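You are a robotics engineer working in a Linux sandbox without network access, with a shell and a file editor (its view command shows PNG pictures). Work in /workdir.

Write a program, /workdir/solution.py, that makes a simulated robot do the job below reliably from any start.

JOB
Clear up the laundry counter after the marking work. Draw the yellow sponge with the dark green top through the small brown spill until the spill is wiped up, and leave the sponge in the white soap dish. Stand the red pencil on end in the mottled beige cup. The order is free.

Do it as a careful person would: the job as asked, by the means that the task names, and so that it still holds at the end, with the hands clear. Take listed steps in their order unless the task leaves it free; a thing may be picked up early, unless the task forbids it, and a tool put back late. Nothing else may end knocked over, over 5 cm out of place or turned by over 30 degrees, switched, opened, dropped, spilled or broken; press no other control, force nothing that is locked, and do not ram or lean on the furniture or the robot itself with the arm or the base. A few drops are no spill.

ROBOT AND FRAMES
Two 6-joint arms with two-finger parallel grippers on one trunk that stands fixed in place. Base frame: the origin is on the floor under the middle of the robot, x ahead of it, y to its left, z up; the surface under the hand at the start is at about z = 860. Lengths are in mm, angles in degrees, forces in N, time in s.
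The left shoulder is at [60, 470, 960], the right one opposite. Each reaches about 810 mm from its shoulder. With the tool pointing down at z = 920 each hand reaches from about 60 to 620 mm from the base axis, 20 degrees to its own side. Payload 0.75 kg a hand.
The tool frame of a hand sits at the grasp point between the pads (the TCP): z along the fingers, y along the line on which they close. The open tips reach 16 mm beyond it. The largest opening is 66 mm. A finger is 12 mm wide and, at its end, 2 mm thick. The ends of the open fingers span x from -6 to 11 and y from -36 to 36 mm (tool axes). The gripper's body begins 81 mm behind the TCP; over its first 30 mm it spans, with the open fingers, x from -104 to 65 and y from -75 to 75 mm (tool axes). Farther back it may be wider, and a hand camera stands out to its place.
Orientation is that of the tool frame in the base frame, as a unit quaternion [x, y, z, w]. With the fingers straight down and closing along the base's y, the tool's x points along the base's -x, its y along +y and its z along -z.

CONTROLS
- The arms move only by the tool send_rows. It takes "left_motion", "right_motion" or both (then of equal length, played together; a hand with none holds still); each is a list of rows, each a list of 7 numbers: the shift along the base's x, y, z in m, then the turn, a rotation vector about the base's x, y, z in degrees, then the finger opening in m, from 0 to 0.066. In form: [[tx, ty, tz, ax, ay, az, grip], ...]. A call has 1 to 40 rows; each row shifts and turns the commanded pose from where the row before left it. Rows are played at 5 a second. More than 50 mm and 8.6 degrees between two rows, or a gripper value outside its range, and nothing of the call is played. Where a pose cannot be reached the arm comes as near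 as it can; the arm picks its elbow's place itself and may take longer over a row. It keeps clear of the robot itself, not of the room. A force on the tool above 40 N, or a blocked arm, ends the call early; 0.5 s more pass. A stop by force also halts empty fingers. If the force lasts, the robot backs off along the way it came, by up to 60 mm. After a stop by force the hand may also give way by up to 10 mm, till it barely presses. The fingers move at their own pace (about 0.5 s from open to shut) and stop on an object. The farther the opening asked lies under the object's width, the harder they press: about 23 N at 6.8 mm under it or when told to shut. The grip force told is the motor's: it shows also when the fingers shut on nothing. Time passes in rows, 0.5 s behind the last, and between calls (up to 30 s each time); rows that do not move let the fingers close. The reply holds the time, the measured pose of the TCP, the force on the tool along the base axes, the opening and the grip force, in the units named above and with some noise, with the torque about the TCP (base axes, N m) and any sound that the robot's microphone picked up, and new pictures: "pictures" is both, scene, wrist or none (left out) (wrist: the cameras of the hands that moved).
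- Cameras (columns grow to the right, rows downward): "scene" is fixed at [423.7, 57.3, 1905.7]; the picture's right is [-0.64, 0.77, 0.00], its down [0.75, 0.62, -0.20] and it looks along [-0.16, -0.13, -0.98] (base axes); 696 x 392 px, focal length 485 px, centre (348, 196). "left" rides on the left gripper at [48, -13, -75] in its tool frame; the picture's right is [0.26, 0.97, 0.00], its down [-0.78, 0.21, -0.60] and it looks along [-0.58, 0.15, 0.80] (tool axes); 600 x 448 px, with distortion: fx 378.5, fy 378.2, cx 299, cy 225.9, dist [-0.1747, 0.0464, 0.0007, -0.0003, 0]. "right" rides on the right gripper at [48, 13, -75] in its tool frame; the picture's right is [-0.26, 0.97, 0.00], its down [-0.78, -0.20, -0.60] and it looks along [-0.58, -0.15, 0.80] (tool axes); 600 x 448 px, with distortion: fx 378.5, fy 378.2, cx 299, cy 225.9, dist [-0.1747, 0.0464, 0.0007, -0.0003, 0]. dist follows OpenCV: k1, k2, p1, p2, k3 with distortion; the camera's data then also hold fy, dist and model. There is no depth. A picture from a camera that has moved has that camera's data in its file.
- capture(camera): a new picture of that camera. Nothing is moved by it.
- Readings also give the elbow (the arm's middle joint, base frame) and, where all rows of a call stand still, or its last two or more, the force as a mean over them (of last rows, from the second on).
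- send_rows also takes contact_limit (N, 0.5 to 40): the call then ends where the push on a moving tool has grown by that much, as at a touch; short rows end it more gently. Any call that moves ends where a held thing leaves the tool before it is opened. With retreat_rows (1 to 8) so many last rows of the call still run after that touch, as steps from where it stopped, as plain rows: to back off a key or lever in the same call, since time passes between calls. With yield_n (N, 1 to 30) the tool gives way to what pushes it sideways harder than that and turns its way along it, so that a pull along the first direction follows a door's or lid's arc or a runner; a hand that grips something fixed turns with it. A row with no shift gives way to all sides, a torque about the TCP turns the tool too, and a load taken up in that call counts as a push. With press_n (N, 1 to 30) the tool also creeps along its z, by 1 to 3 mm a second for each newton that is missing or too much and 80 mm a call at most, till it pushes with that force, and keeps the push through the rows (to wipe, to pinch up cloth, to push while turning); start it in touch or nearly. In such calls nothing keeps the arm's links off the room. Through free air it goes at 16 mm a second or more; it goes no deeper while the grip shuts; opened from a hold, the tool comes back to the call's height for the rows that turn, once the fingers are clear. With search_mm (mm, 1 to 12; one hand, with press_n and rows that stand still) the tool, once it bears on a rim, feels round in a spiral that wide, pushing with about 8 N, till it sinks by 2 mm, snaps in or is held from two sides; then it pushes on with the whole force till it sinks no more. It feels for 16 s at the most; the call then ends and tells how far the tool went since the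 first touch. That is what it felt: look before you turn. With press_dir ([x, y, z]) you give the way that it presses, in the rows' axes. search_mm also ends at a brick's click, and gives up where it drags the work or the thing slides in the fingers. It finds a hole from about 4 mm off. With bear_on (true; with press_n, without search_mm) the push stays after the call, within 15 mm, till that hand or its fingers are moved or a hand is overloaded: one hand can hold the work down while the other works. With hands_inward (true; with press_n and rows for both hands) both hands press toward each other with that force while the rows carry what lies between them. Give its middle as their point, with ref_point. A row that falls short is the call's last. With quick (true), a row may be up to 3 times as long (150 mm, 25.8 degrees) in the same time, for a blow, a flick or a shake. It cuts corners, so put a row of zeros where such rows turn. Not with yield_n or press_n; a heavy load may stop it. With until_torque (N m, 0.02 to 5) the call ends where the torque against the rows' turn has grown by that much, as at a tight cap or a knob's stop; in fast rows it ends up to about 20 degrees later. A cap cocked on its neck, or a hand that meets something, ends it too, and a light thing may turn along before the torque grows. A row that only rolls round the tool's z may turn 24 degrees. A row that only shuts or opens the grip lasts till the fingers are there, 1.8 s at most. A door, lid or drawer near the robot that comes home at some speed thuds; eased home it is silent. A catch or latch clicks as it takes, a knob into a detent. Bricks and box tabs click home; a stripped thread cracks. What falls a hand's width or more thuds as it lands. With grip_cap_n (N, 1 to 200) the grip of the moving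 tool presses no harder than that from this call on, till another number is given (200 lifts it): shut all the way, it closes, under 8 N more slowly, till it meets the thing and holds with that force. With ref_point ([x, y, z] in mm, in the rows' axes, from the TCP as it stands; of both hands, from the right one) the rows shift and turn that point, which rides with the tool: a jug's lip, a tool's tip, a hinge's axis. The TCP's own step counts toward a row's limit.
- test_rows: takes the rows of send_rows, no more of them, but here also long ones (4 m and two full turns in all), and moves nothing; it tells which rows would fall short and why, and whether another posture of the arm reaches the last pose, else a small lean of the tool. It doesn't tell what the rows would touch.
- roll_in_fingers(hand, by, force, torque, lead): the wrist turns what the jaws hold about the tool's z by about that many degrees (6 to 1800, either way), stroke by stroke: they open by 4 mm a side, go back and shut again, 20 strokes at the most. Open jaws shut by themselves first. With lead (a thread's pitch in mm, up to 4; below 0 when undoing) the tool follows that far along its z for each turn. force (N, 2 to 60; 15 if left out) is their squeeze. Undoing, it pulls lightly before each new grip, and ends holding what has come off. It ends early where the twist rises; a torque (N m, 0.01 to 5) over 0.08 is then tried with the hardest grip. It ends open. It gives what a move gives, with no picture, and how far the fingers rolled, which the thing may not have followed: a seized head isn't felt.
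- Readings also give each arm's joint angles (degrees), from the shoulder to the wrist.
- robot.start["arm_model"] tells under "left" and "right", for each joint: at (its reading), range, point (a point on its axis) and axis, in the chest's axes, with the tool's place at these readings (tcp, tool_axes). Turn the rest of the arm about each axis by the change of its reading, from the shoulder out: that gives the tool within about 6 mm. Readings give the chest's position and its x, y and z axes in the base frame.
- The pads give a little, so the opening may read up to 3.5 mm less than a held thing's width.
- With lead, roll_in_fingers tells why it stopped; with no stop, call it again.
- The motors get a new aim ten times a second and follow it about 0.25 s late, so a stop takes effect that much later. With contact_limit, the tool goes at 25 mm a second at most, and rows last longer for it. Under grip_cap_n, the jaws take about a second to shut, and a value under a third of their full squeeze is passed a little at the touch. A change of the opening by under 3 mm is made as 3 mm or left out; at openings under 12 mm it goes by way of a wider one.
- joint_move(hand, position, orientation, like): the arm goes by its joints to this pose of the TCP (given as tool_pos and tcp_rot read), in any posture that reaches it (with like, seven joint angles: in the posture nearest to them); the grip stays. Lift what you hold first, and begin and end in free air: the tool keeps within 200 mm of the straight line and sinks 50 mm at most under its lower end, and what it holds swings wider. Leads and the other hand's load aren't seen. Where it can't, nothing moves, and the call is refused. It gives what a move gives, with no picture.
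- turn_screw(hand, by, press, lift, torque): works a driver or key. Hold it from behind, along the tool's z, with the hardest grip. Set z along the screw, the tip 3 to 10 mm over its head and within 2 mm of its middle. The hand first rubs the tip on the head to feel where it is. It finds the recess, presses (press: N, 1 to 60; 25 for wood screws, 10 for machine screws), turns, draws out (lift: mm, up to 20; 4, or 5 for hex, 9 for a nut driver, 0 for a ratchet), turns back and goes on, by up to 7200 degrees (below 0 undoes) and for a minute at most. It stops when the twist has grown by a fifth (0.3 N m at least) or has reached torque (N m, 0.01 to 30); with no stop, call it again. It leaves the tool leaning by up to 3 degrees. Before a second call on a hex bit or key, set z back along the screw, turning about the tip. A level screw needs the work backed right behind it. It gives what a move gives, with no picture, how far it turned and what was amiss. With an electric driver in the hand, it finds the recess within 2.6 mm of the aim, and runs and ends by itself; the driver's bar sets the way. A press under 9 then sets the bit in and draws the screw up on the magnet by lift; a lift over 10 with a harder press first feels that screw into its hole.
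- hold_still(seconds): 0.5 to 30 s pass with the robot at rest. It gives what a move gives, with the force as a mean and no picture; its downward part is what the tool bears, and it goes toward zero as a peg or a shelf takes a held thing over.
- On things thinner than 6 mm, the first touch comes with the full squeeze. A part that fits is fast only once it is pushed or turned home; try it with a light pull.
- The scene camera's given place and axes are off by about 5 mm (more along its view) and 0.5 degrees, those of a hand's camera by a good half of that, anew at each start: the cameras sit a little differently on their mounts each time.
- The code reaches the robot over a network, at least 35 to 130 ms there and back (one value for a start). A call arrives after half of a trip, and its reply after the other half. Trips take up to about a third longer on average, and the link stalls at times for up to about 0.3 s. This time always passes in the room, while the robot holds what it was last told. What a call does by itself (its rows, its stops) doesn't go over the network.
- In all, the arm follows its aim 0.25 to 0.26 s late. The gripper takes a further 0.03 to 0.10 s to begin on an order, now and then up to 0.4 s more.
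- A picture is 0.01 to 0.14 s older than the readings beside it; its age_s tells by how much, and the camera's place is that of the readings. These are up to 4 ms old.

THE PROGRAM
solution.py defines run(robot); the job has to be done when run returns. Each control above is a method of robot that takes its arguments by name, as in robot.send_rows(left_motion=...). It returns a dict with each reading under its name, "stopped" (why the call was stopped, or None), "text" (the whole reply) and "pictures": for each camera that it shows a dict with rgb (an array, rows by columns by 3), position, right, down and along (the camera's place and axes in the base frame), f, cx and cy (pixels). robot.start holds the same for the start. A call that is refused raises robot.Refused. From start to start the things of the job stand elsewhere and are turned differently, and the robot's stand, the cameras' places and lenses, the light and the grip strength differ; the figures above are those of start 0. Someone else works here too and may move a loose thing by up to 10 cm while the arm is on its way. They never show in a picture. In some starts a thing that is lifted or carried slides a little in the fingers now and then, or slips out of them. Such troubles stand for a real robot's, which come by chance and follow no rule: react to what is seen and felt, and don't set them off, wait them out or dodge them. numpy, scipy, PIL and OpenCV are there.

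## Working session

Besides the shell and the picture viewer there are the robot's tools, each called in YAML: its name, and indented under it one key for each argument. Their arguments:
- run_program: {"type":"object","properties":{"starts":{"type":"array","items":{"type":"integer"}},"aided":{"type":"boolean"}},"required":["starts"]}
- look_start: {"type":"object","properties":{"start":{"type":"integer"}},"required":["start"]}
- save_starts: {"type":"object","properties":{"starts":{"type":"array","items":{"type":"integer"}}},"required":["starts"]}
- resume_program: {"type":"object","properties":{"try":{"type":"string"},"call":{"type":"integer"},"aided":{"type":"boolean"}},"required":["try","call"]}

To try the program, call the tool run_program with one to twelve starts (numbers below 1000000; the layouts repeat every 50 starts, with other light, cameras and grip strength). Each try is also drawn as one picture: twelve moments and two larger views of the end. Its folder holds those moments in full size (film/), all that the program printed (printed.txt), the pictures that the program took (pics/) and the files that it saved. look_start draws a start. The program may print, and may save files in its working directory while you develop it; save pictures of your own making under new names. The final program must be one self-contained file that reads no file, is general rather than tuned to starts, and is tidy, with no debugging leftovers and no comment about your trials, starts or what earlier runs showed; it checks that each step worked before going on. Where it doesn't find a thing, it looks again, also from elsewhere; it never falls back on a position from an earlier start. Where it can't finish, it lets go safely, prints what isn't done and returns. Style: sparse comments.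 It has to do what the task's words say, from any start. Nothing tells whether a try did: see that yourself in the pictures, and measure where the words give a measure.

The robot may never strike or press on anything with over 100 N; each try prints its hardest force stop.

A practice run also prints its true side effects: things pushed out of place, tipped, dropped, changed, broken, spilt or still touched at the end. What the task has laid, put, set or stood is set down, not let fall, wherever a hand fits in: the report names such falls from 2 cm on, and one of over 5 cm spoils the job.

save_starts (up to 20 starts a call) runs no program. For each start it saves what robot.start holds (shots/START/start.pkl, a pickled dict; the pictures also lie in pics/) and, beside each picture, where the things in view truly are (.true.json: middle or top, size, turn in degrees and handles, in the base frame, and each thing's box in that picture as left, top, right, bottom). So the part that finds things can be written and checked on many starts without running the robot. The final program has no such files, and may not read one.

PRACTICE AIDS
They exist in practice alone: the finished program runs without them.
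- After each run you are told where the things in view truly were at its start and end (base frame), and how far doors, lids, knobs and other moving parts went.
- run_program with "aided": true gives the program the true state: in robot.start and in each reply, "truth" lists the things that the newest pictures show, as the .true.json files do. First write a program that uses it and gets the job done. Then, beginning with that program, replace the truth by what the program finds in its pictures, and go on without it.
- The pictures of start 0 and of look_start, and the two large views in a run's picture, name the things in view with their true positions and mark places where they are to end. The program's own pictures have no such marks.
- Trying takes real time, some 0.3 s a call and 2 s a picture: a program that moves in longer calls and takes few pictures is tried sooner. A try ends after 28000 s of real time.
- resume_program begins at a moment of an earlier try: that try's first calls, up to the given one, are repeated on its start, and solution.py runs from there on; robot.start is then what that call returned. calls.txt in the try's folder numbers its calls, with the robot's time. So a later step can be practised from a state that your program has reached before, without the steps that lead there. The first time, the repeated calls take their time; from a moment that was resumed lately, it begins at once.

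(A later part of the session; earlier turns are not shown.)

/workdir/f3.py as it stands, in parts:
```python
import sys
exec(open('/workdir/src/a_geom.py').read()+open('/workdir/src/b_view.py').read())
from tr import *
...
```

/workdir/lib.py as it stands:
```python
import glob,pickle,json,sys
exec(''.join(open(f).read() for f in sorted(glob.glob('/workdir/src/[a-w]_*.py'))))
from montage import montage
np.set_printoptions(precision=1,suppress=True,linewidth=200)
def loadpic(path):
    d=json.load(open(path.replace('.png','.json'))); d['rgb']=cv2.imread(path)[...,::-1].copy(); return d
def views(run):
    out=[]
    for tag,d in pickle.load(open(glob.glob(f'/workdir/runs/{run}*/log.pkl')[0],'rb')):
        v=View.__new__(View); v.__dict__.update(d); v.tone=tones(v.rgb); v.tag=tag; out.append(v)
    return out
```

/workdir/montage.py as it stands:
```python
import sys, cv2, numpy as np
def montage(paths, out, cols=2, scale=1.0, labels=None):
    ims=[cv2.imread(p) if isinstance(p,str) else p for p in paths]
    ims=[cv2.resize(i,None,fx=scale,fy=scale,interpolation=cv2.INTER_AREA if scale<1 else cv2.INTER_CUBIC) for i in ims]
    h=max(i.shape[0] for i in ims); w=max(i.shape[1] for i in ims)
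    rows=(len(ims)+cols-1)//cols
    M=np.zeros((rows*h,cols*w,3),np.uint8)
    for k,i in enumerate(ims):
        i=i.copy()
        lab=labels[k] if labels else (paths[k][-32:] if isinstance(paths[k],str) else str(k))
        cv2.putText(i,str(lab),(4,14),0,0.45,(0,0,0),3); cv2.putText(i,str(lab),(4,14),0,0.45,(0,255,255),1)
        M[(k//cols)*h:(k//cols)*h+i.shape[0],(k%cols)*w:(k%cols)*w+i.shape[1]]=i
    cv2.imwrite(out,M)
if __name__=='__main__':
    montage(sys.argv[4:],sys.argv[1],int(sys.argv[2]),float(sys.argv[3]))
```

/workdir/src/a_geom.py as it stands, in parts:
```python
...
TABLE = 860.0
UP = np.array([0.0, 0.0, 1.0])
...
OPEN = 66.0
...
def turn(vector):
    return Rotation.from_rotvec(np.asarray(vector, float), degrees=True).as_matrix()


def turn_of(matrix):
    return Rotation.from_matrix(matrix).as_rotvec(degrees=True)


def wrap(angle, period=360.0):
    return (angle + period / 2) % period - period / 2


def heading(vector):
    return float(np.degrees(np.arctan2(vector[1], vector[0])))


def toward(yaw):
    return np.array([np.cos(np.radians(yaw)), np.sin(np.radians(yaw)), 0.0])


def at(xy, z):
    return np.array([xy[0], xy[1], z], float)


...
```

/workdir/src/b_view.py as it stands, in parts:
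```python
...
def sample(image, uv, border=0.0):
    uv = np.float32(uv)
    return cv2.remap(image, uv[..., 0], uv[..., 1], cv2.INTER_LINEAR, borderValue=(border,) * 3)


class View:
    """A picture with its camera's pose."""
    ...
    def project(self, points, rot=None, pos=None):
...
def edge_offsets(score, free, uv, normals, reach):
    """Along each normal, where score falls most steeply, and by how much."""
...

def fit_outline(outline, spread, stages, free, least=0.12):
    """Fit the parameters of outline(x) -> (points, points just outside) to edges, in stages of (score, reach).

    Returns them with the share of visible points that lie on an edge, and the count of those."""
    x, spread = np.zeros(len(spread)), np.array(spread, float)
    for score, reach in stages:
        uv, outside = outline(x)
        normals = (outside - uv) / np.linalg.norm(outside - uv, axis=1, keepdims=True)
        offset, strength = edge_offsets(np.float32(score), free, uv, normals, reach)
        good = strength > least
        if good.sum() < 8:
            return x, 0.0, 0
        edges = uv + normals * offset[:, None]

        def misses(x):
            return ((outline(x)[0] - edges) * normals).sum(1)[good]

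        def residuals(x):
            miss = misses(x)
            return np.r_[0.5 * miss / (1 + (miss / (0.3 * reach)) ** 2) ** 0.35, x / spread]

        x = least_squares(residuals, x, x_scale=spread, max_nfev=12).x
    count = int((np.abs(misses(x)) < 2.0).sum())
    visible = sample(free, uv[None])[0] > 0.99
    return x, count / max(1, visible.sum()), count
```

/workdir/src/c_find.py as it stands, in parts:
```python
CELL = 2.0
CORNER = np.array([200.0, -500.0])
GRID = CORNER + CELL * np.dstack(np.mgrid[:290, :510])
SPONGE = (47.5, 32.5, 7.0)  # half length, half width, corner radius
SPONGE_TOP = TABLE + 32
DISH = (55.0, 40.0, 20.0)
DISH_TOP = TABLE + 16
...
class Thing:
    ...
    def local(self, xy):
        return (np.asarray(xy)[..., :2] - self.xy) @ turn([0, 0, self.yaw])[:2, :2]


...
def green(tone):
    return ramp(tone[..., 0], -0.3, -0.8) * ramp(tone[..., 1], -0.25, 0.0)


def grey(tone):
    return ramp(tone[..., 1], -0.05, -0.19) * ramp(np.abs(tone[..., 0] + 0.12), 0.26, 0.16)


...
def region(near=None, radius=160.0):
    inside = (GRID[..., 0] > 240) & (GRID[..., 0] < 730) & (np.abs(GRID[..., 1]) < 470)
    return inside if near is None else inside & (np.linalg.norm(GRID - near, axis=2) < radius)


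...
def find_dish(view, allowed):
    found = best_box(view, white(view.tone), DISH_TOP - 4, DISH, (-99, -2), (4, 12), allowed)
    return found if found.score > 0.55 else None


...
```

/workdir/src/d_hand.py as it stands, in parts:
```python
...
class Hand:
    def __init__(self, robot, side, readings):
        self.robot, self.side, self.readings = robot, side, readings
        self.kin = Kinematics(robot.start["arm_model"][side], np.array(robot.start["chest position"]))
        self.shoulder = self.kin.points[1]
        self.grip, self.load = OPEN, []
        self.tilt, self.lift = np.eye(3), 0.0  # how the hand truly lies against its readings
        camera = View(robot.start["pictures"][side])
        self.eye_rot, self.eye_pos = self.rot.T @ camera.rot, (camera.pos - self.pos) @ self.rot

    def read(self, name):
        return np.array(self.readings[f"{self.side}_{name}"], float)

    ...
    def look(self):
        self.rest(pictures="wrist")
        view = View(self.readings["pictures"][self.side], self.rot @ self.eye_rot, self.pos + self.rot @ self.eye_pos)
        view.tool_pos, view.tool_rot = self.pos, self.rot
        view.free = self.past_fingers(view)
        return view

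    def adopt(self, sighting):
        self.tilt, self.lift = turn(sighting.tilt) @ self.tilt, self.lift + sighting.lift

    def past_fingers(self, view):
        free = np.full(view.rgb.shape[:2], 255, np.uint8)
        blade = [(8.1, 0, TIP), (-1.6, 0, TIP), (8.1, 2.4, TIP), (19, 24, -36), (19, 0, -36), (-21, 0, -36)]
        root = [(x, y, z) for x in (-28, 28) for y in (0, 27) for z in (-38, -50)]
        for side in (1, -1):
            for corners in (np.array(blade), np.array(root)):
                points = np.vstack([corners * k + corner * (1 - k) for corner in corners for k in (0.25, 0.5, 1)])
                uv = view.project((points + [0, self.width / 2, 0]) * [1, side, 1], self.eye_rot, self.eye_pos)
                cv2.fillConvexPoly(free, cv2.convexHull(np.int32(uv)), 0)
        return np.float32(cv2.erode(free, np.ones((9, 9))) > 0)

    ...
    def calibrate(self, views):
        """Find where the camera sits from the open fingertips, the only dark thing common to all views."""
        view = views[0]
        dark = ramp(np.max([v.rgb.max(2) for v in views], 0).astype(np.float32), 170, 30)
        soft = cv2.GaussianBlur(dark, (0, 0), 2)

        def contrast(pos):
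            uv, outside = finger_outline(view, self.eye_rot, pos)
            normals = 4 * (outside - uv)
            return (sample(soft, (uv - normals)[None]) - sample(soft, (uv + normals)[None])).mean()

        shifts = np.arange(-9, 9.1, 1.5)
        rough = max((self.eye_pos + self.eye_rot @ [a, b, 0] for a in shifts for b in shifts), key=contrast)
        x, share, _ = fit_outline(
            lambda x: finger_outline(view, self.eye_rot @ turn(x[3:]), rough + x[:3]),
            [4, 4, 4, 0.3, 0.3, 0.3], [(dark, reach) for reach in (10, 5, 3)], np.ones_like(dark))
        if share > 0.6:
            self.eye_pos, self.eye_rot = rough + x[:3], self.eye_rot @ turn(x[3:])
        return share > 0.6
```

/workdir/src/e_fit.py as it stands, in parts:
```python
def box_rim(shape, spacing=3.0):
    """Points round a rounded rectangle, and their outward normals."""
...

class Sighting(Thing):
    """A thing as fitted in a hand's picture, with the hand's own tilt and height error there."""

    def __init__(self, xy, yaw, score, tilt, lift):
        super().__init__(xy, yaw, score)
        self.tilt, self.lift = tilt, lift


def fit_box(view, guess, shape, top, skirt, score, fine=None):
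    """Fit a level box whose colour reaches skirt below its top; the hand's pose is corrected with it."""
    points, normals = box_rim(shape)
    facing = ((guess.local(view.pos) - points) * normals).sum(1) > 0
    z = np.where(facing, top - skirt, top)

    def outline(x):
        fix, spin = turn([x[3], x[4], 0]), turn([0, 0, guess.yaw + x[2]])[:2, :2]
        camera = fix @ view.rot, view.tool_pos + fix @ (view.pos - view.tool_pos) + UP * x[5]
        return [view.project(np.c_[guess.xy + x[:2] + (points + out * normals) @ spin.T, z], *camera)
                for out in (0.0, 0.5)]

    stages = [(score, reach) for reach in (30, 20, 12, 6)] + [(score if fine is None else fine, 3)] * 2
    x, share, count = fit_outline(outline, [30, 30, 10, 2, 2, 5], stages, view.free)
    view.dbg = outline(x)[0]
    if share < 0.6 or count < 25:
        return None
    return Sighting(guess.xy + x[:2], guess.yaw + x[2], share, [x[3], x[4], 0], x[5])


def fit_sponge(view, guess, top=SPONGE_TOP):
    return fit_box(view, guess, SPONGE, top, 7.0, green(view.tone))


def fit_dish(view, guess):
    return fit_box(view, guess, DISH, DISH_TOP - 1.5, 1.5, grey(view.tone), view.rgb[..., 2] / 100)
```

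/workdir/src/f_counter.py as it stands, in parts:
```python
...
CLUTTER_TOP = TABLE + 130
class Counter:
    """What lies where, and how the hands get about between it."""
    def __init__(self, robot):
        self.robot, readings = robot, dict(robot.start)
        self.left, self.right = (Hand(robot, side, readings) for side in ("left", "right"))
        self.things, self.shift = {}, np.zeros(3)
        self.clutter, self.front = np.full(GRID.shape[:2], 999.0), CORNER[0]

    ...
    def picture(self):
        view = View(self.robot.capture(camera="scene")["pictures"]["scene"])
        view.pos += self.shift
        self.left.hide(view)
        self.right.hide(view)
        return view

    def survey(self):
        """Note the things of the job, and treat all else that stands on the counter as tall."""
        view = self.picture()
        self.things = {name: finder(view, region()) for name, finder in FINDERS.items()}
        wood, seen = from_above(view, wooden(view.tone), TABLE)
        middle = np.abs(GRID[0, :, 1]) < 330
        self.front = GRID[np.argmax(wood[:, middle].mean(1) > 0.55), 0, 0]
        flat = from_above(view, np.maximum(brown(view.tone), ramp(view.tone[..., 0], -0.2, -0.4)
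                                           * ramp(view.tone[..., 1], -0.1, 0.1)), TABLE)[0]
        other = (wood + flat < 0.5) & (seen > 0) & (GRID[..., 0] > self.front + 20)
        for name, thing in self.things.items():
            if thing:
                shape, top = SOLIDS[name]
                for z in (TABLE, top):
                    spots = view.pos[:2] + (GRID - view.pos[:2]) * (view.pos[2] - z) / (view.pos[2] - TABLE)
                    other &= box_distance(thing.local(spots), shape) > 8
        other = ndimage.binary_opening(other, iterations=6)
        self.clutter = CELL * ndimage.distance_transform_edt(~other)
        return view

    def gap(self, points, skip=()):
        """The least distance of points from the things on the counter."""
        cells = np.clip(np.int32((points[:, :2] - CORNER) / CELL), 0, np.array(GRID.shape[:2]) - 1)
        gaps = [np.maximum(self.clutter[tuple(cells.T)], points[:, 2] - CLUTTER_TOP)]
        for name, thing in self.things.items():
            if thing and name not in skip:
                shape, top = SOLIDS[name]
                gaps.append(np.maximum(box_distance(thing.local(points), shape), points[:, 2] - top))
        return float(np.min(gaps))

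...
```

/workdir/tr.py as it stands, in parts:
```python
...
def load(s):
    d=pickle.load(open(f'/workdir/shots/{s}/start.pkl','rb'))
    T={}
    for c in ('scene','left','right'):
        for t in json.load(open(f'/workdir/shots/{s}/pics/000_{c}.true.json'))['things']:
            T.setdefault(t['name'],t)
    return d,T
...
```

```bash
cd /workdir && cat > a6.py <<'E'
from lib import *
ims=[]
for run in ['012_start3','012_start4','013_start4','013_start7','013_start24']:
  for v in views(run):
    if v.tag=='dish':
        r=find_dish(v,region())
        c=np.int32(v.project(at(r.xy,876))) if r else np.array([300,150])
        x0=int(np.clip(c[0]-150,0,300)); y0=int(np.clip(c[1]-110,0,228))
        ims.append(v.rgb[y0:y0+220,x0:x0+300,::-1].copy())
montage(ims,'tmp/m.png',4,1.3,[str(i) for i in range(len(ims))])
print(len(ims))
E
python3 a6.py
```

```text
16
```

View /workdir/tmp/m.png

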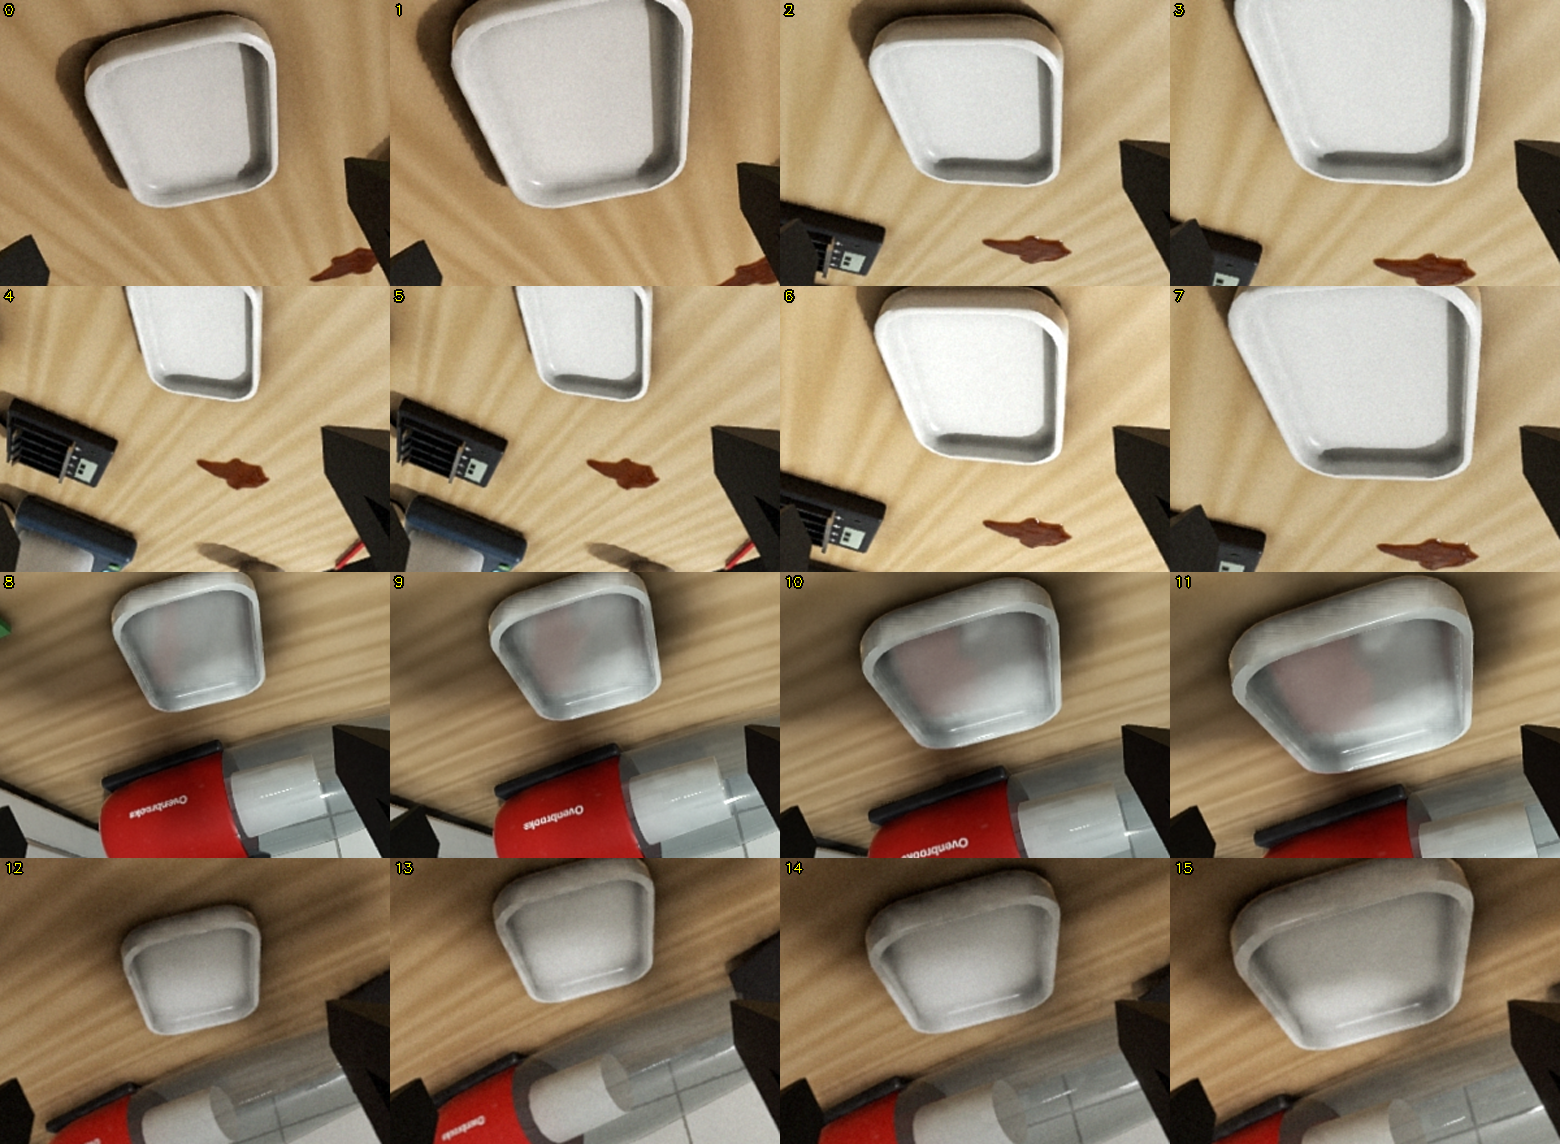

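```bash
cd /workdir
python3 - <<'E'
import re
p='/workdir/src/e_fit.py'; s=open(p).read()
a=s.index('def fit_box')
s=s[:a]+'''def fit_box(view, guess, shape, top, skirt, stages, spread):
    """Fit a level box whose colour reaches skirt below its top; the hand's pose is corrected with it."""
    points, normals = box_rim(shape)
    sight = guess.local(view.pos) - points
    facing = (sight * normals).sum(1) > 0
    z = np.where(facing, top - skirt, top)

    def outline(x):
        fix, spin = turn([x[3], x[4], 0]), turn([0, 0, guess.yaw + x[2]])[:2, :2]
        camera = fix @ view.rot, view.tool_pos + fix @ (view.pos - view.tool_pos) + UP * x[5]
        return [view.project(np.c_[guess.xy + x[:2] + (points + out * normals) @ spin.T, z], *camera)
                for out in (0.0, 0.5)]

    stages = [(score, reach, ~facing | all_round) for score, reach, all_round in stages]
    x, share, count = fit_outline(outline, spread, stages, view.free)
    view.dbg = outline(x)[0]
    if share < 0.6 or count < 25:
        return None
    return Sighting(guess.xy + x[:2], guess.yaw + x[2], share, [x[3], x[4], 0], x[5])


def fit_sponge(view, guess, top=SPONGE_TOP):
    score = green(view.tone)
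    stages = [(score, reach, True) for reach in (30, 20, 12, 6, 3, 3)]
    return fit_box(view, guess, SPONGE, top, 7.0, stages, [30, 30, 10, 2, 2, 5])


def fit_dish(view, guess):
    """The wall that faces the camera mirrors the wood, so the other sides lead."""
    stages = [(grey(view.tone), reach, False) for reach in (30, 20, 12, 6)]
    stages += [(view.rgb[..., 2] / 100, 3, False)] * 2
    return fit_box(view, guess, DISH, DISH_TOP - 1.5, 1.5, stages, [30, 30, 10, 2, 2, 5])
'''
open(p,'w').write(s)
p='/workdir/src/b_view.py'; s=open(p).read()
s=s.replace("in stages of (score, reach).","in stages of (score, reach, used).")
s=s.replace("for score, reach in stages:","for score, reach, used in stages:").replace("good = strength > least","good = (strength > least) & used")
s=s.replace("visible = sample(free, uv[None])[0] > 0.99","visible = (sample(free, uv[None])[0] > 0.99) & used")
open(p,'w').write(s)
p='/workdir/src/d_hand.py'; s=open(p).read()
s=s.replace("[(dark, reach) for reach in (10, 5, 3)]","[(dark, reach, True) for reach in (10, 5, 3)]")
open(p,'w').write(s)
E
cat > a5.py <<'E'
from lib import *
ims=[]
for run in sys.argv[1:]:
  st,calls=pickle.load(open(f'runs/{run}/calls.pkl','rb'))
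  raws=[r for n,k,r in calls if k.get('pictures')]
  for v in views(run):
    if v.tag=='dish':
        r=min(raws,key=lambda r:np.linalg.norm(np.array(r['right_tool_pos'][:2])-v.tool_pos[:2]))
        lift0=v.tool_pos[2]-r['right_tool_pos'][2]; t0=turn_of(v.tool_rot@Rotation.from_quat(r['right_tcp_rot']).as_matrix().T)
        g=find_dish(v,region()); f=g and fit_dish(v,g)
        if not f: print(run,'none'); continue
        T=[t for t in v.truth if t['name']=='soap dish'][0]
        print(run,f.xy-T['centre'][:2],round(wrap(f.yaw-T['yaw'],180),1),round(f.score,2),t0+f.tilt,round(lift0+f.lift,1),v.tool_pos)
        im=v.rgb[...,::-1].copy(); c=np.int32(v.dbg.mean(0)); x0=int(np.clip(c[0]-150,0,300)); y0=int(np.clip(c[1]-110,0,228))
        a=cv2.resize(im[y0:y0+220,x0:x0+300],None,fx=1.5,fy=1.5,interpolation=cv2.INTER_CUBIC)
        for u in v.dbg: cv2.circle(a,tuple(np.int32((u-[x0,y0]+.17)*24)),16,(255,0,255),-1,16,4)
        ims.append(a)
montage(ims,'tmp/m.png',4,1,[str(i) for i in range(len(ims))])
E
python3 a5.py 012_start3 012_start4 013_start4 013_start7 013_start24
```

```text
012_start3 [3.6 5.3] -0.7 1.0 [-0.7 -0.9 -0. ] -4.8 [ 505.2 -318.3  990.5]
012_start3 [3.4 2.7] -0.7 1.0 [-1.1 -1.2  0. ] -3.5 [ 517.7 -284.9  969.5]
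012_start4 [-5.3 13.3] -1.9 1.0 [2.2 3.5 0. ] -4.5 [ 608.9 -240.7  977.6]
012_start4 [-2.3  7.5] -1.2 1.0 [ 1.1  2.4 -0.1] -0.5 [ 594.4 -191.3  966.2]
013_start4 [6.3 6.6] -1.0 1.0 [0.3 0.4 0. ] 1.2 [ 602.8 -298.7 1070. ]
013_start4 [6.3 6.6] -1.0 1.0 [0.3 0.4 0. ] 1.2 [ 602.8 -298.7 1070. ]
013_start4 [1.6 6. ] -0.8 1.0 [0.2 1.  0. ] 1.6 [ 605.2 -238.2  987.8]
013_start4 [-0.6  4.9] -1.0 1.0 [0.2 1.8 0. ] 0.5 [ 596.4 -197.7  958.6]
013_start7 [-1.5  5.6] 0.4 1.0 [-0.5 -0.5  0. ] 1.1 [ 463.6 -161.3 1035.8]
013_start7 [-9.4  5.2] 0.4 1.0 [-0.5  1.3  0. ] 6.3 [ 481.9 -156.3 1017.9]
013_start7 [-15.1   4.4] 0.2 0.98 [-0.5  3.2 -0. ] 9.0 [ 509.7 -169.2  981.4]
013_start7 [-15.9   3.5] -0.2 0.91 [-0.6  3.6 -0. ] 7.4 [ 539.8 -175.5  953.5]
013_start24 [-1.5  2.9] -0.5 1.0 [1.  3.3 0. ] -5.8 [ 492.5  -66.7 1028. ]
013_start24 [-8.2 10.4] -0.0 0.98 [1.9 5.1 0. ] -1.7 [ 518.8  -75.2 1012.2]
013_start24 [-13.5  13.7] -0.1 1.0 [ 2.5  6.8 -0. ] 1.5 [547.4 -83.9 975.5]
013_start24 [-9.1 11.5] -0.3 0.97 [ 2.1  6.  -0. ] -2.1 [581.2 -99.1 951.7]
```

View /workdir/tmp/m.png

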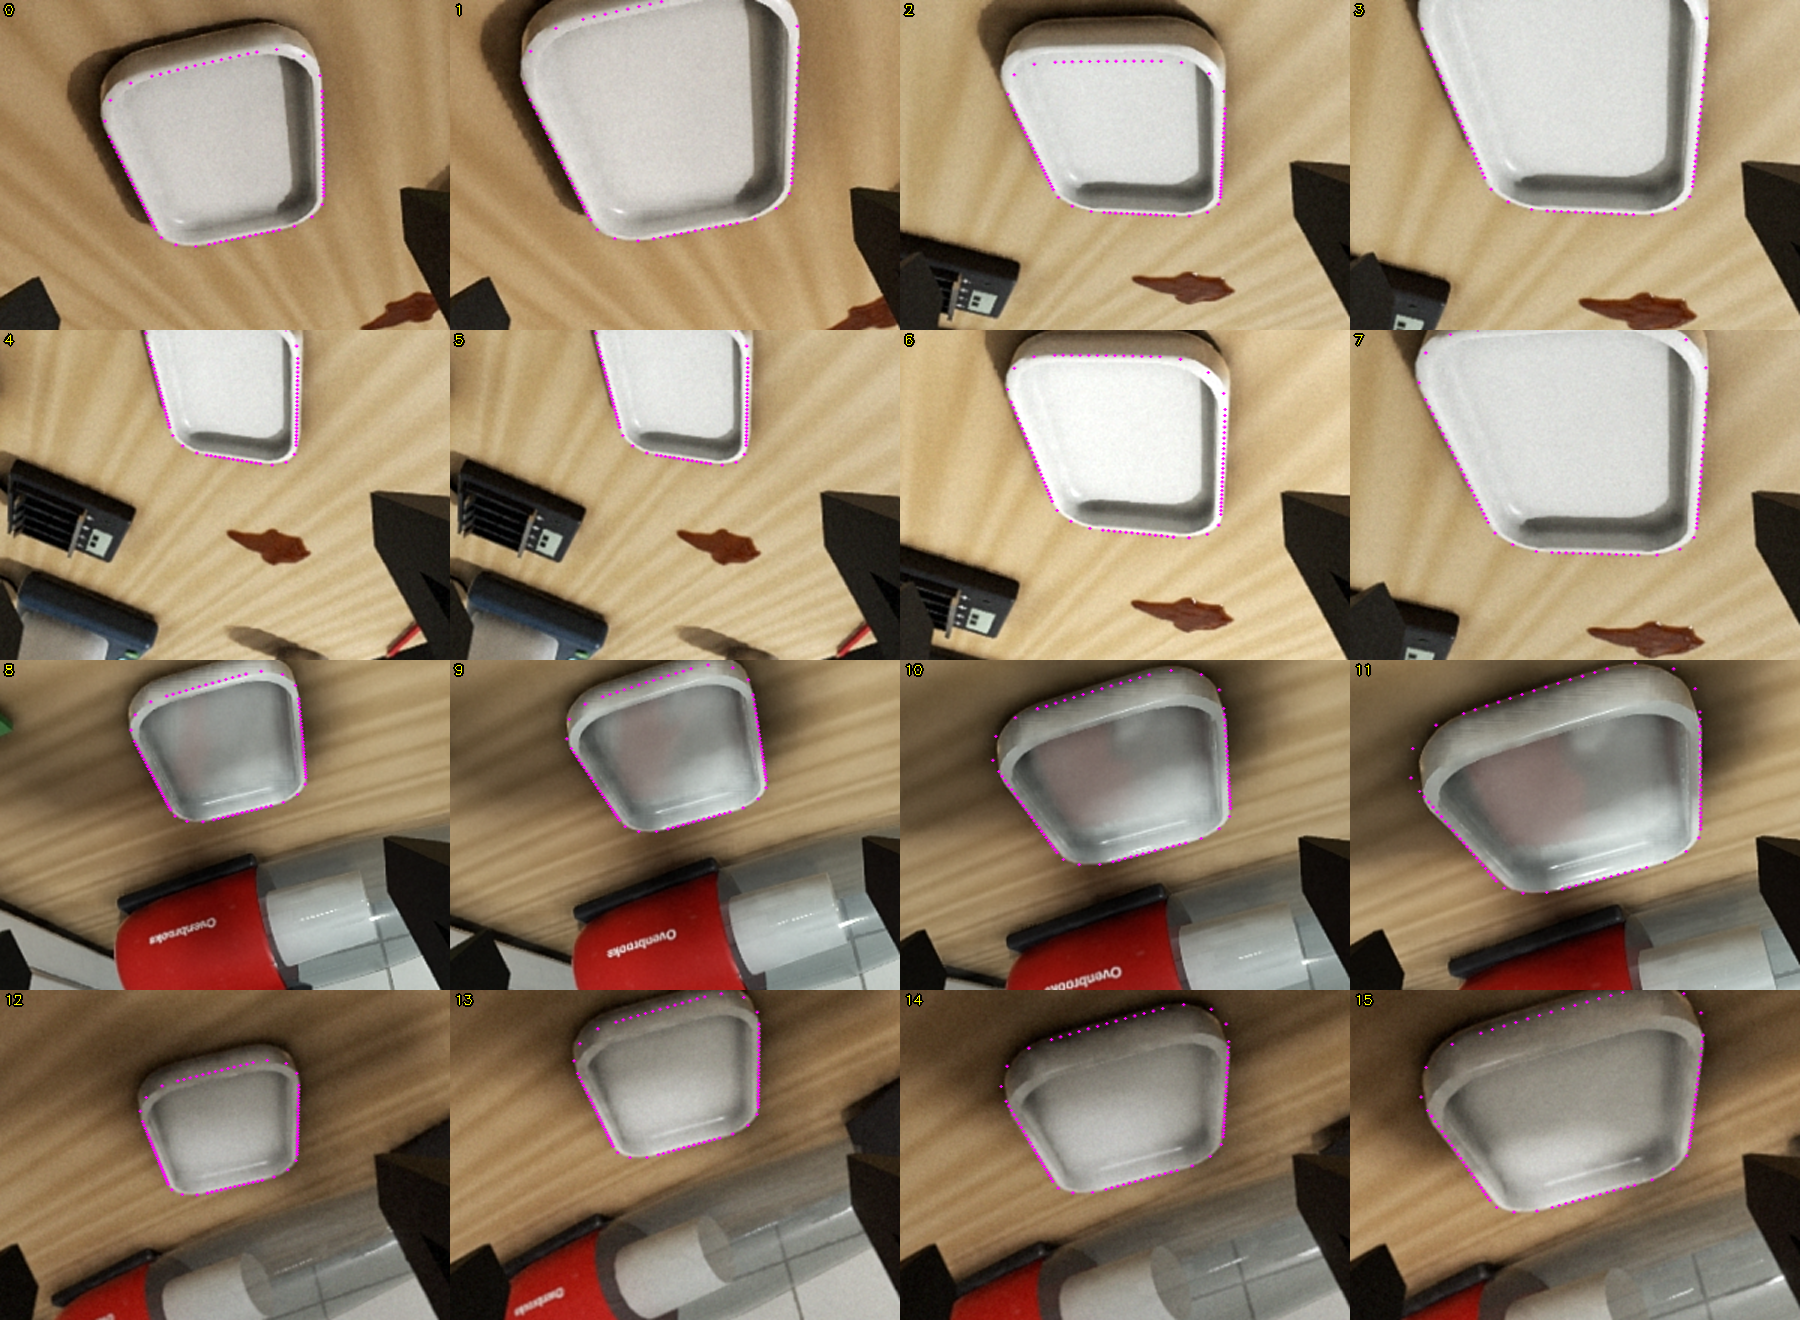

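```bash
cd /workdir && python3 - <<'E'
p='/workdir/src/e_fit.py'; s=open(p).read()
a=s.index('class Sighting')
s=s[:a]+'''class Sighting(Thing):
    """A box's top as fitted in a hand's picture."""

    def __init__(self, centre, rot, score=1.0):
        super().__init__(centre, heading(rot[:, 0]), score)
        self.centre, self.rot = centre, rot
        self.tilt = turn_of(rot @ turn([0, 0, -self.yaw]))


class BoxFit:
    """Fits a box, of which the sides that face the camera show edges at the given depths under its top."""

    def __init__(self, view, guess, shape, top, depths):
        self.view, self.middle, self.yaw = view, at(guess.xy, top), guess.yaw
        self.across = toward(heading(self.middle - view.pos) + 90)
        points, normals = box_rim(shape)
        facing = ((guess.local(view.pos) - points) * normals).sum(1) > 0
        parts = [(~facing, 0.0)] + [(facing, depth) for depth in depths]
        self.points = np.vstack([np.c_[points, np.full(len(points), -depth)][part] for part, depth in parts])
        self.normals = np.vstack([np.c_[normals, np.zeros(len(points))][part] for part, _ in parts])
        self.far = np.arange(len(self.points)) < (~facing).sum()

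    def pose(self, x):
        tilt = x[3] * self.across + x[4] * np.cross(self.across, UP)
        return self.middle + x[:3], turn(tilt) @ turn([0, 0, self.yaw + x[5]])

    def outline(self, x):
        centre, rot = self.pose(x)
        return [self.view.project(centre + (self.points + out * self.normals) @ rot.T) for out in (0.0, 0.5)]

    def fit(self, start, tilts, score, reaches, used=True):
        stages = [(score, reach) for reach in reaches]
        return fit_outline(self.outline, start, [30, 30, 15, *tilts, 10], stages, self.view.free, used)

    def result(self, x, share, count):
        self.view.dbg = self.outline(x)[0]
        return Sighting(*self.pose(x), share) if share > 0.6 and count >= 25 else None


def fit_sponge(view, guess, top=SPONGE_TOP, tilt=3.0):
    box = BoxFit(view, guess, SPONGE, top, [7.0])
    return box.result(*box.fit(np.zeros(6), [tilt, tilt], green(view.tone), (30, 20, 12, 6, 3, 3)))


def fit_dish(view, guess):
    """The near wall may look white or mirror the wood, so its rim and foot are sought together."""
    box, pale, blue = BoxFit(view, guess, DISH, DISH_TOP - 0.5, DEP), grey(view.tone), view.tone[..., 2] - view.tone[..., 1]
    rough = box.fit(np.zeros(6), [1, 2], pale, (30, 20, 12, 6), box.far)[0]
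    fits = []
    for tilt in np.arange(-6, 6.1, 1.0):
        x = box.fit(np.r_[rough[:3], tilt, rough[4:]], [0.05, 2], pale, (12, 5), box.far)[0]
        fits.append(box.fit(x, [3, 3], blue, (6, 4, 3)))
    return box.result(*max(fits, key=lambda fit: fit[2]))
DEP=[1.0,14.5]
'''
open(p,'w').write(s)
p='/workdir/src/b_view.py'; s=open(p).read()
a=s.index('def fit_outline')
s=s[:a]+'''def fit_outline(outline, start, spread, stages, free, used=True):
    """Fit the parameters of outline(x) -> (points, points just outside) to edges, in stages of (score, reach).

    Returns them with the share of visible points that lie on an edge, and the count of those."""
    x, spread = np.array(start, float), np.array(spread, float)
    for score, reach in stages:
        uv, outside = outline(x)
        normals = (outside - uv) / np.linalg.norm(outside - uv, axis=1, keepdims=True)
        offset, strength = edge_offsets(np.float32(score), free, uv, normals, reach)
        good = (strength > 0.09) & used
        if good.sum() < 8:
            return x, 0.0, 0
        edges = uv + normals * offset[:, None]

        def misses(x):
            return ((outline(x)[0] - edges) * normals).sum(1)[good]

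        def residuals(x):
            miss = misses(x)
            return np.r_[0.5 * miss / (1 + (miss / (0.3 * reach)) ** 2) ** 0.35, (x - start) / spread]

        x = least_squares(residuals, x, x_scale=spread, max_nfev=8).x
    count = int((np.abs(misses(x)) < 2.0).sum())
    visible = (sample(free, uv[None])[0] > 0.99) & used
    return x, count / max(1, visible.sum()), count
'''
open(p,'w').write(s)
p='/workdir/src/d_hand.py'; s=open(p).read()
s=s.replace("""rough + x[:3]),
            [4, 4, 4, 0.3, 0.3, 0.3], [(dark, reach, True) for reach in (10, 5, 3)]""","""rough + x[:3]), np.zeros(6),
            [4, 4, 4, 0.3, 0.3, 0.3], [(dark, reach) for reach in (10, 5, 3)]""")
s=s.replace('''    def adopt(self, sighting):
        self.tilt, self.lift = turn(sighting.tilt) @ self.tilt, self.lift + sighting.lift
''','''    def adopt(self, sighting, top):
        """Correct the hand's tilt and height by a thing known to lie level at top, and return that thing."""
        fix = turn(-sighting.tilt)
        centre = self.pos + fix @ (sighting.centre - self.pos)
        self.tilt, self.lift = fix @ self.tilt, self.lift + top - centre[2]
        return Thing(centre, sighting.yaw)
''')
open(p,'w').write(s)
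E
cat > a5.py <<'E'
from lib import *
import time
ims=[]
for run in sys.argv[1:]:
  st,calls=pickle.load(open(f'runs/{run}/calls.pkl','rb'))
  raws=[r for n,k,r in calls if k.get('pictures')]
  for v in views(run):
    if v.tag=='dish':
        r=min(raws,key=lambda r:np.linalg.norm(np.array(r['right_tool_pos'][:2])-v.tool_pos[:2]))
        lift0=v.tool_pos[2]-r['right_tool_pos'][2]; t0=turn_of(v.tool_rot@Rotation.from_quat(r['right_tcp_rot']).as_matrix().T)
        g=find_dish(v,region()); t=time.time(); f=g and fit_dish(v,g)
        if not f: print(run,'none'); continue
        T=[t for t in v.truth if t['name']=='soap dish'][0]
        c=v.tool_pos+turn(-f.tilt)@(f.centre-v.tool_pos)
        print(run,c[:2]-T['centre'][:2],round(wrap(f.yaw-T['yaw'],180),1),round(f.score,2),t0-f.tilt,round(lift0+875.5-c[2],1),v.tool_pos,round(time.time()-t,1))
        im=v.rgb[...,::-1].copy(); c=np.int32(v.dbg.mean(0)); x0=int(np.clip(c[0]-150,0,300)); y0=int(np.clip(c[1]-110,0,228))
        a=cv2.resize(im[y0:y0+220,x0:x0+300],None,fx=1.5,fy=1.5,interpolation=cv2.INTER_CUBIC)
        for u in v.dbg: cv2.circle(a,tuple(np.int32((u-[x0,y0]+.17)*24)),16,(255,0,255),-1,16,4)
        ims.append(a)
montage(ims,'tmp/m.png',4,1,[str(i) for i in range(len(ims))])
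E
python3 a5.py 012_start3 012_start4 013_start4 013_start7 013_start24
```

```text
012_start3 [3.1 1.2] -0.5 0.97 [-1.5 -0.9 -0. ] -2.9 [ 505.2 -318.3  990.5] 0.6
012_start3 [ 3.  -0.1] -0.8 0.97 [-1.7 -1.2 -0. ] -2.5 [ 517.7 -284.9  969.5] 0.5
012_start4 [0.1 4.2] -1.2 0.98 [-0.1  1.9 -0. ] 1.9 [ 608.9 -240.7  977.6] 0.5
012_start4 [-7.3 16.6] -2.2 0.97 [ 4.2  4.2 -0.1] -4.7 [ 594.4 -191.3  966.2] 0.5
013_start4 [-13.1  21.3] -3.5 0.9 [ 3.2  5.3 -0.2] -8.9 [ 602.8 -298.7 1070. ] 0.5
013_start4 [-13.1  21.3] -3.5 0.9 [ 3.2  5.3 -0.2] -8.9 [ 602.8 -298.7 1070. ] 0.6
013_start4 [-2.1  2.7] -1.0 0.96 [-0.8  2.6 -0. ] 3.2 [ 605.2 -238.2  987.8] 0.6
013_start4 [0.6 2.5] -0.9 1.0 [-0.5  1.4  0. ] 2.1 [ 596.4 -197.7  958.6] 0.5
013_start7 [-2.9  4.7] 0.4 0.88 [-0.8 -0.2  0. ] 2.5 [ 463.6 -161.3 1035.8] 0.5
013_start7 [-2.1  3.1] 0.3 0.87 [-1.1 -0.2  0. ] 3.2 [ 481.9 -156.3 1017.9] 0.5
013_start7 [-0.1  2.3] 0.1 0.83 [-0.9 -0.8 -0. ] 1.6 [ 509.7 -169.2  981.4] 0.6
013_start7 [-1.  2.] 0.0 0.89 [-0.6 -0.5 -0.1] 2.3 [ 539.8 -175.5  953.5] 0.6
013_start24 [0.7 0.6] -0.5 0.92 [ 0.2  2.7 -0. ] -8.3 [ 492.5  -66.7 1028. ] 0.6
013_start24 [0.9 5.2] 0.0 0.9 [0.5 2.9 0. ] -8.3 [ 518.8  -75.2 1012.2] 0.5
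013_start24 [1.5 5.7] 0.3 0.91 [0.1 3.  0. ] -7.2 [547.4 -83.9 975.5] 0.6
013_start24 [0.3 7.1] 0.4 0.88 [ 0.8  3.3 -0. ] -6.0 [581.2 -99.1 951.7] 0.5
```

View /workdir/tmp/m.png

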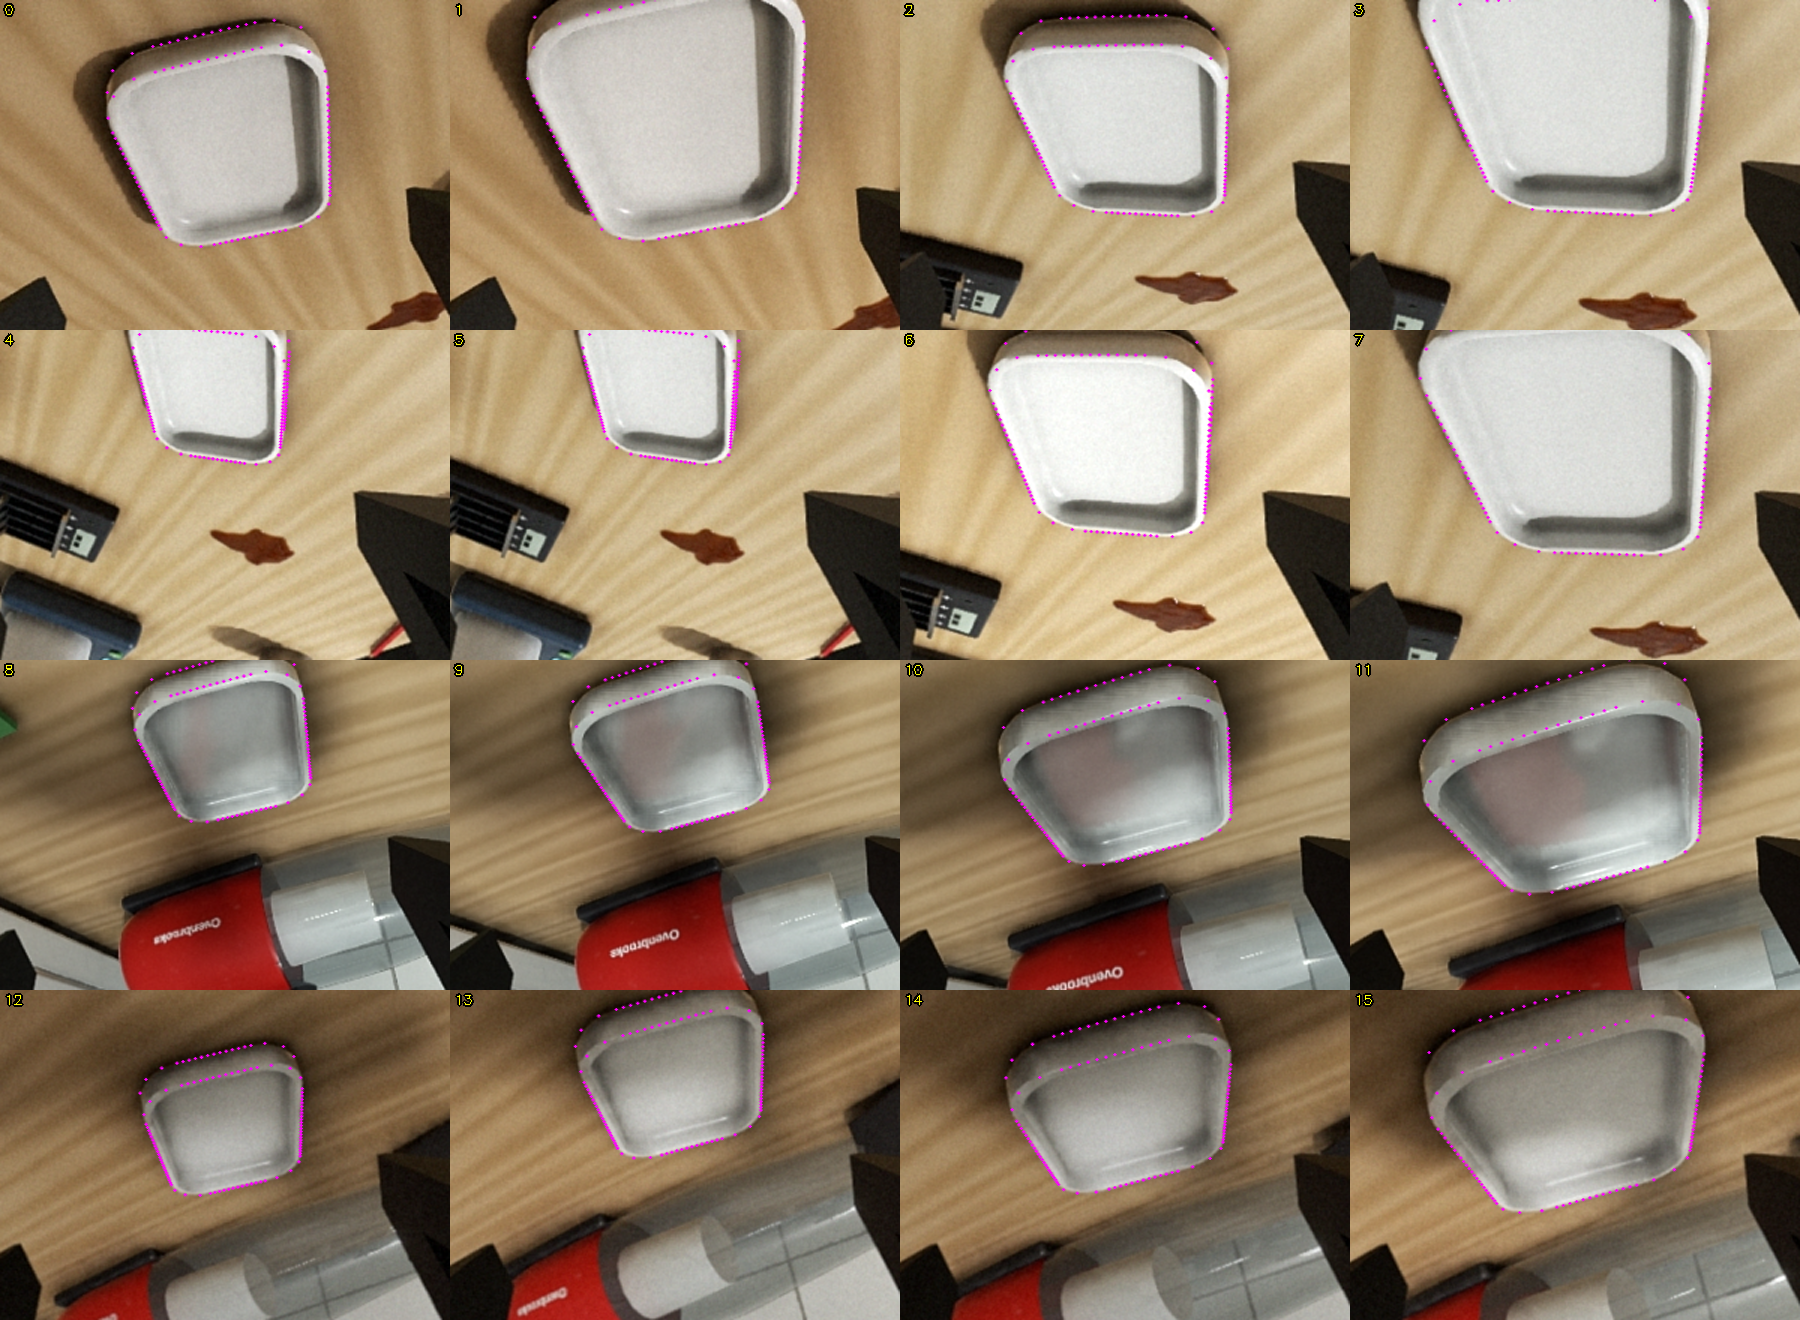

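```bash
cd /workdir && python3 - <<'E'
p='/workdir/src/e_fit.py'; s=open(p).read()
s=s.replace('''    box, pale, blue = BoxFit(view, guess, DISH, DISH_TOP - 0.5, DEP), grey(view.tone), view.tone[..., 2] - view.tone[..., 1]
''','''    box = BoxFit(view, guess, DISH, DISH_TOP, [1.0, 14.5])
    pale, blue = grey(view.tone), view.tone[..., 2] - view.tone[..., 1]
''').replace("DEP=[1.0,14.5]\n","")
open(p,'w').write(s)

p='/workdir/src/d_hand.py'; s=open(p).read()
s=s.replace('''        camera = View(robot.start["pictures"][side])
        self.eye_rot, self.eye_pos = self.rot.T @ camera.rot, (camera.pos - self.pos) @ self.rot
''','''        self.lens = View(robot.start["pictures"][side])
        self.eye_rot, self.eye_pos = self.rot.T @ self.lens.rot, (self.lens.pos - self.pos) @ self.rot
''')
s=s.replace('''        view.tool_pos, view.tool_rot = self.pos, self.rot
        view.free = self.past_fingers(view)
        return view
''','''        view.free = self.past_fingers(self.width)
        return view

    def sees(self, points, pos, rot, margin):
        """Whether the camera would show all points from a pose, and nearly all past the open fingers."""
        uv = self.lens.project(points, rot @ self.eye_rot, pos + rot @ self.eye_pos)
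        inside = (uv > margin).all() and (uv < np.array(self.lens.rgb.shape[1::-1]) - margin).all()
        return inside and sample(self.past_fingers(OPEN), uv[None]).mean() > 0.85
''')
s=s.replace('''    def past_fingers(self, view):
        free = np.full(view.rgb.shape[:2], 255, np.uint8)''','''    def past_fingers(self, opening):
        free = np.full(self.lens.rgb.shape[:2], 255, np.uint8)''')
s=s.replace("uv = view.project((points + [0, self.width / 2, 0]) * [1, side, 1], self.eye_rot, self.eye_pos)","uv = self.lens.project((points + [0, opening / 2, 0]) * [1, side, 1], self.eye_rot, self.eye_pos)")
open(p,'w').write(s)

p='/workdir/src/f_counter.py'; s=open(p).read()
s=s.replace("self.clutter, self.front = np.full(GRID.shape[:2], 999.0), CORNER[0]","self.clutter = self.walls = np.full(GRID.shape[:2], 999.0)\n        self.front = CORNER[0]")
s=s.replace('''        """Note the things of the job, and treat all else that stands on the counter as tall."""''','''        """Note the things of the job and all else that stands on the counter."""''')
s=s.replace('''        self.clutter = CELL * ndimage.distance_transform_edt(~other)
''','''        self.clutter = CELL * ndimage.distance_transform_edt(~other)
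        back = GRID[..., 0] > self.front + 250
        unseen = ndimage.binary_opening(seen == 0, iterations=3) & back
        walls = ndimage.binary_propagation(unseen, mask=(unseen | other) & back)
        self.walls = CELL * ndimage.distance_transform_edt(~walls)
''')
s=s.replace("gaps = [np.maximum(self.clutter[tuple(cells.T)], points[:, 2] - CLUTTER_TOP)]","gaps = [self.walls[tuple(cells.T)], np.maximum(self.clutter[tuple(cells.T)], points[:, 2] - CLUTTER_TOP)]")
open(p,'w').write(s)
E
cat > c2.py <<'E'
from lib import *
from tr import *
class Rb:
    def __init__(s,d): s.start=d
    def capture(s,camera): return s.start
ims=[]
for s in eval(sys.argv[1]):
    d,T=load(s); C=Counter(Rb(d)); v=C.survey()
    im=v.rgb[...,::-1].copy()
    for m,col in ((C.clutter==0,(0,255,255)),(C.walls==0,(0,0,255))):
        e=m&~ndimage.binary_erosion(m); 
        for u in v.project(np.c_[GRID[e],np.full(e.sum(),TABLE)]): cv2.circle(im,tuple(np.int32(u)),1,col,-1)
    top=sample(np.float32(v.rgb[...,::-1]),v.project(np.dstack([GRID,np.full(GRID.shape[:2],TABLE)])))
    top[C.clutter==0]=top[C.clutter==0]*.6+np.array([0,100,100]); top[C.walls==0]=top[C.walls==0]*.5+np.array([0,0,120])
    ims.append(np.uint8(top[::-1,::-1]).copy())
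montage(ims,'tmp/m.png',4,0.85,[str(i) for i in eval(sys.argv[1])])
E
python3 c2.py "[0,1,4,6,7,12,15,22,24,25,28,31,33,34,35,39]"
```

```text
(no output)
```

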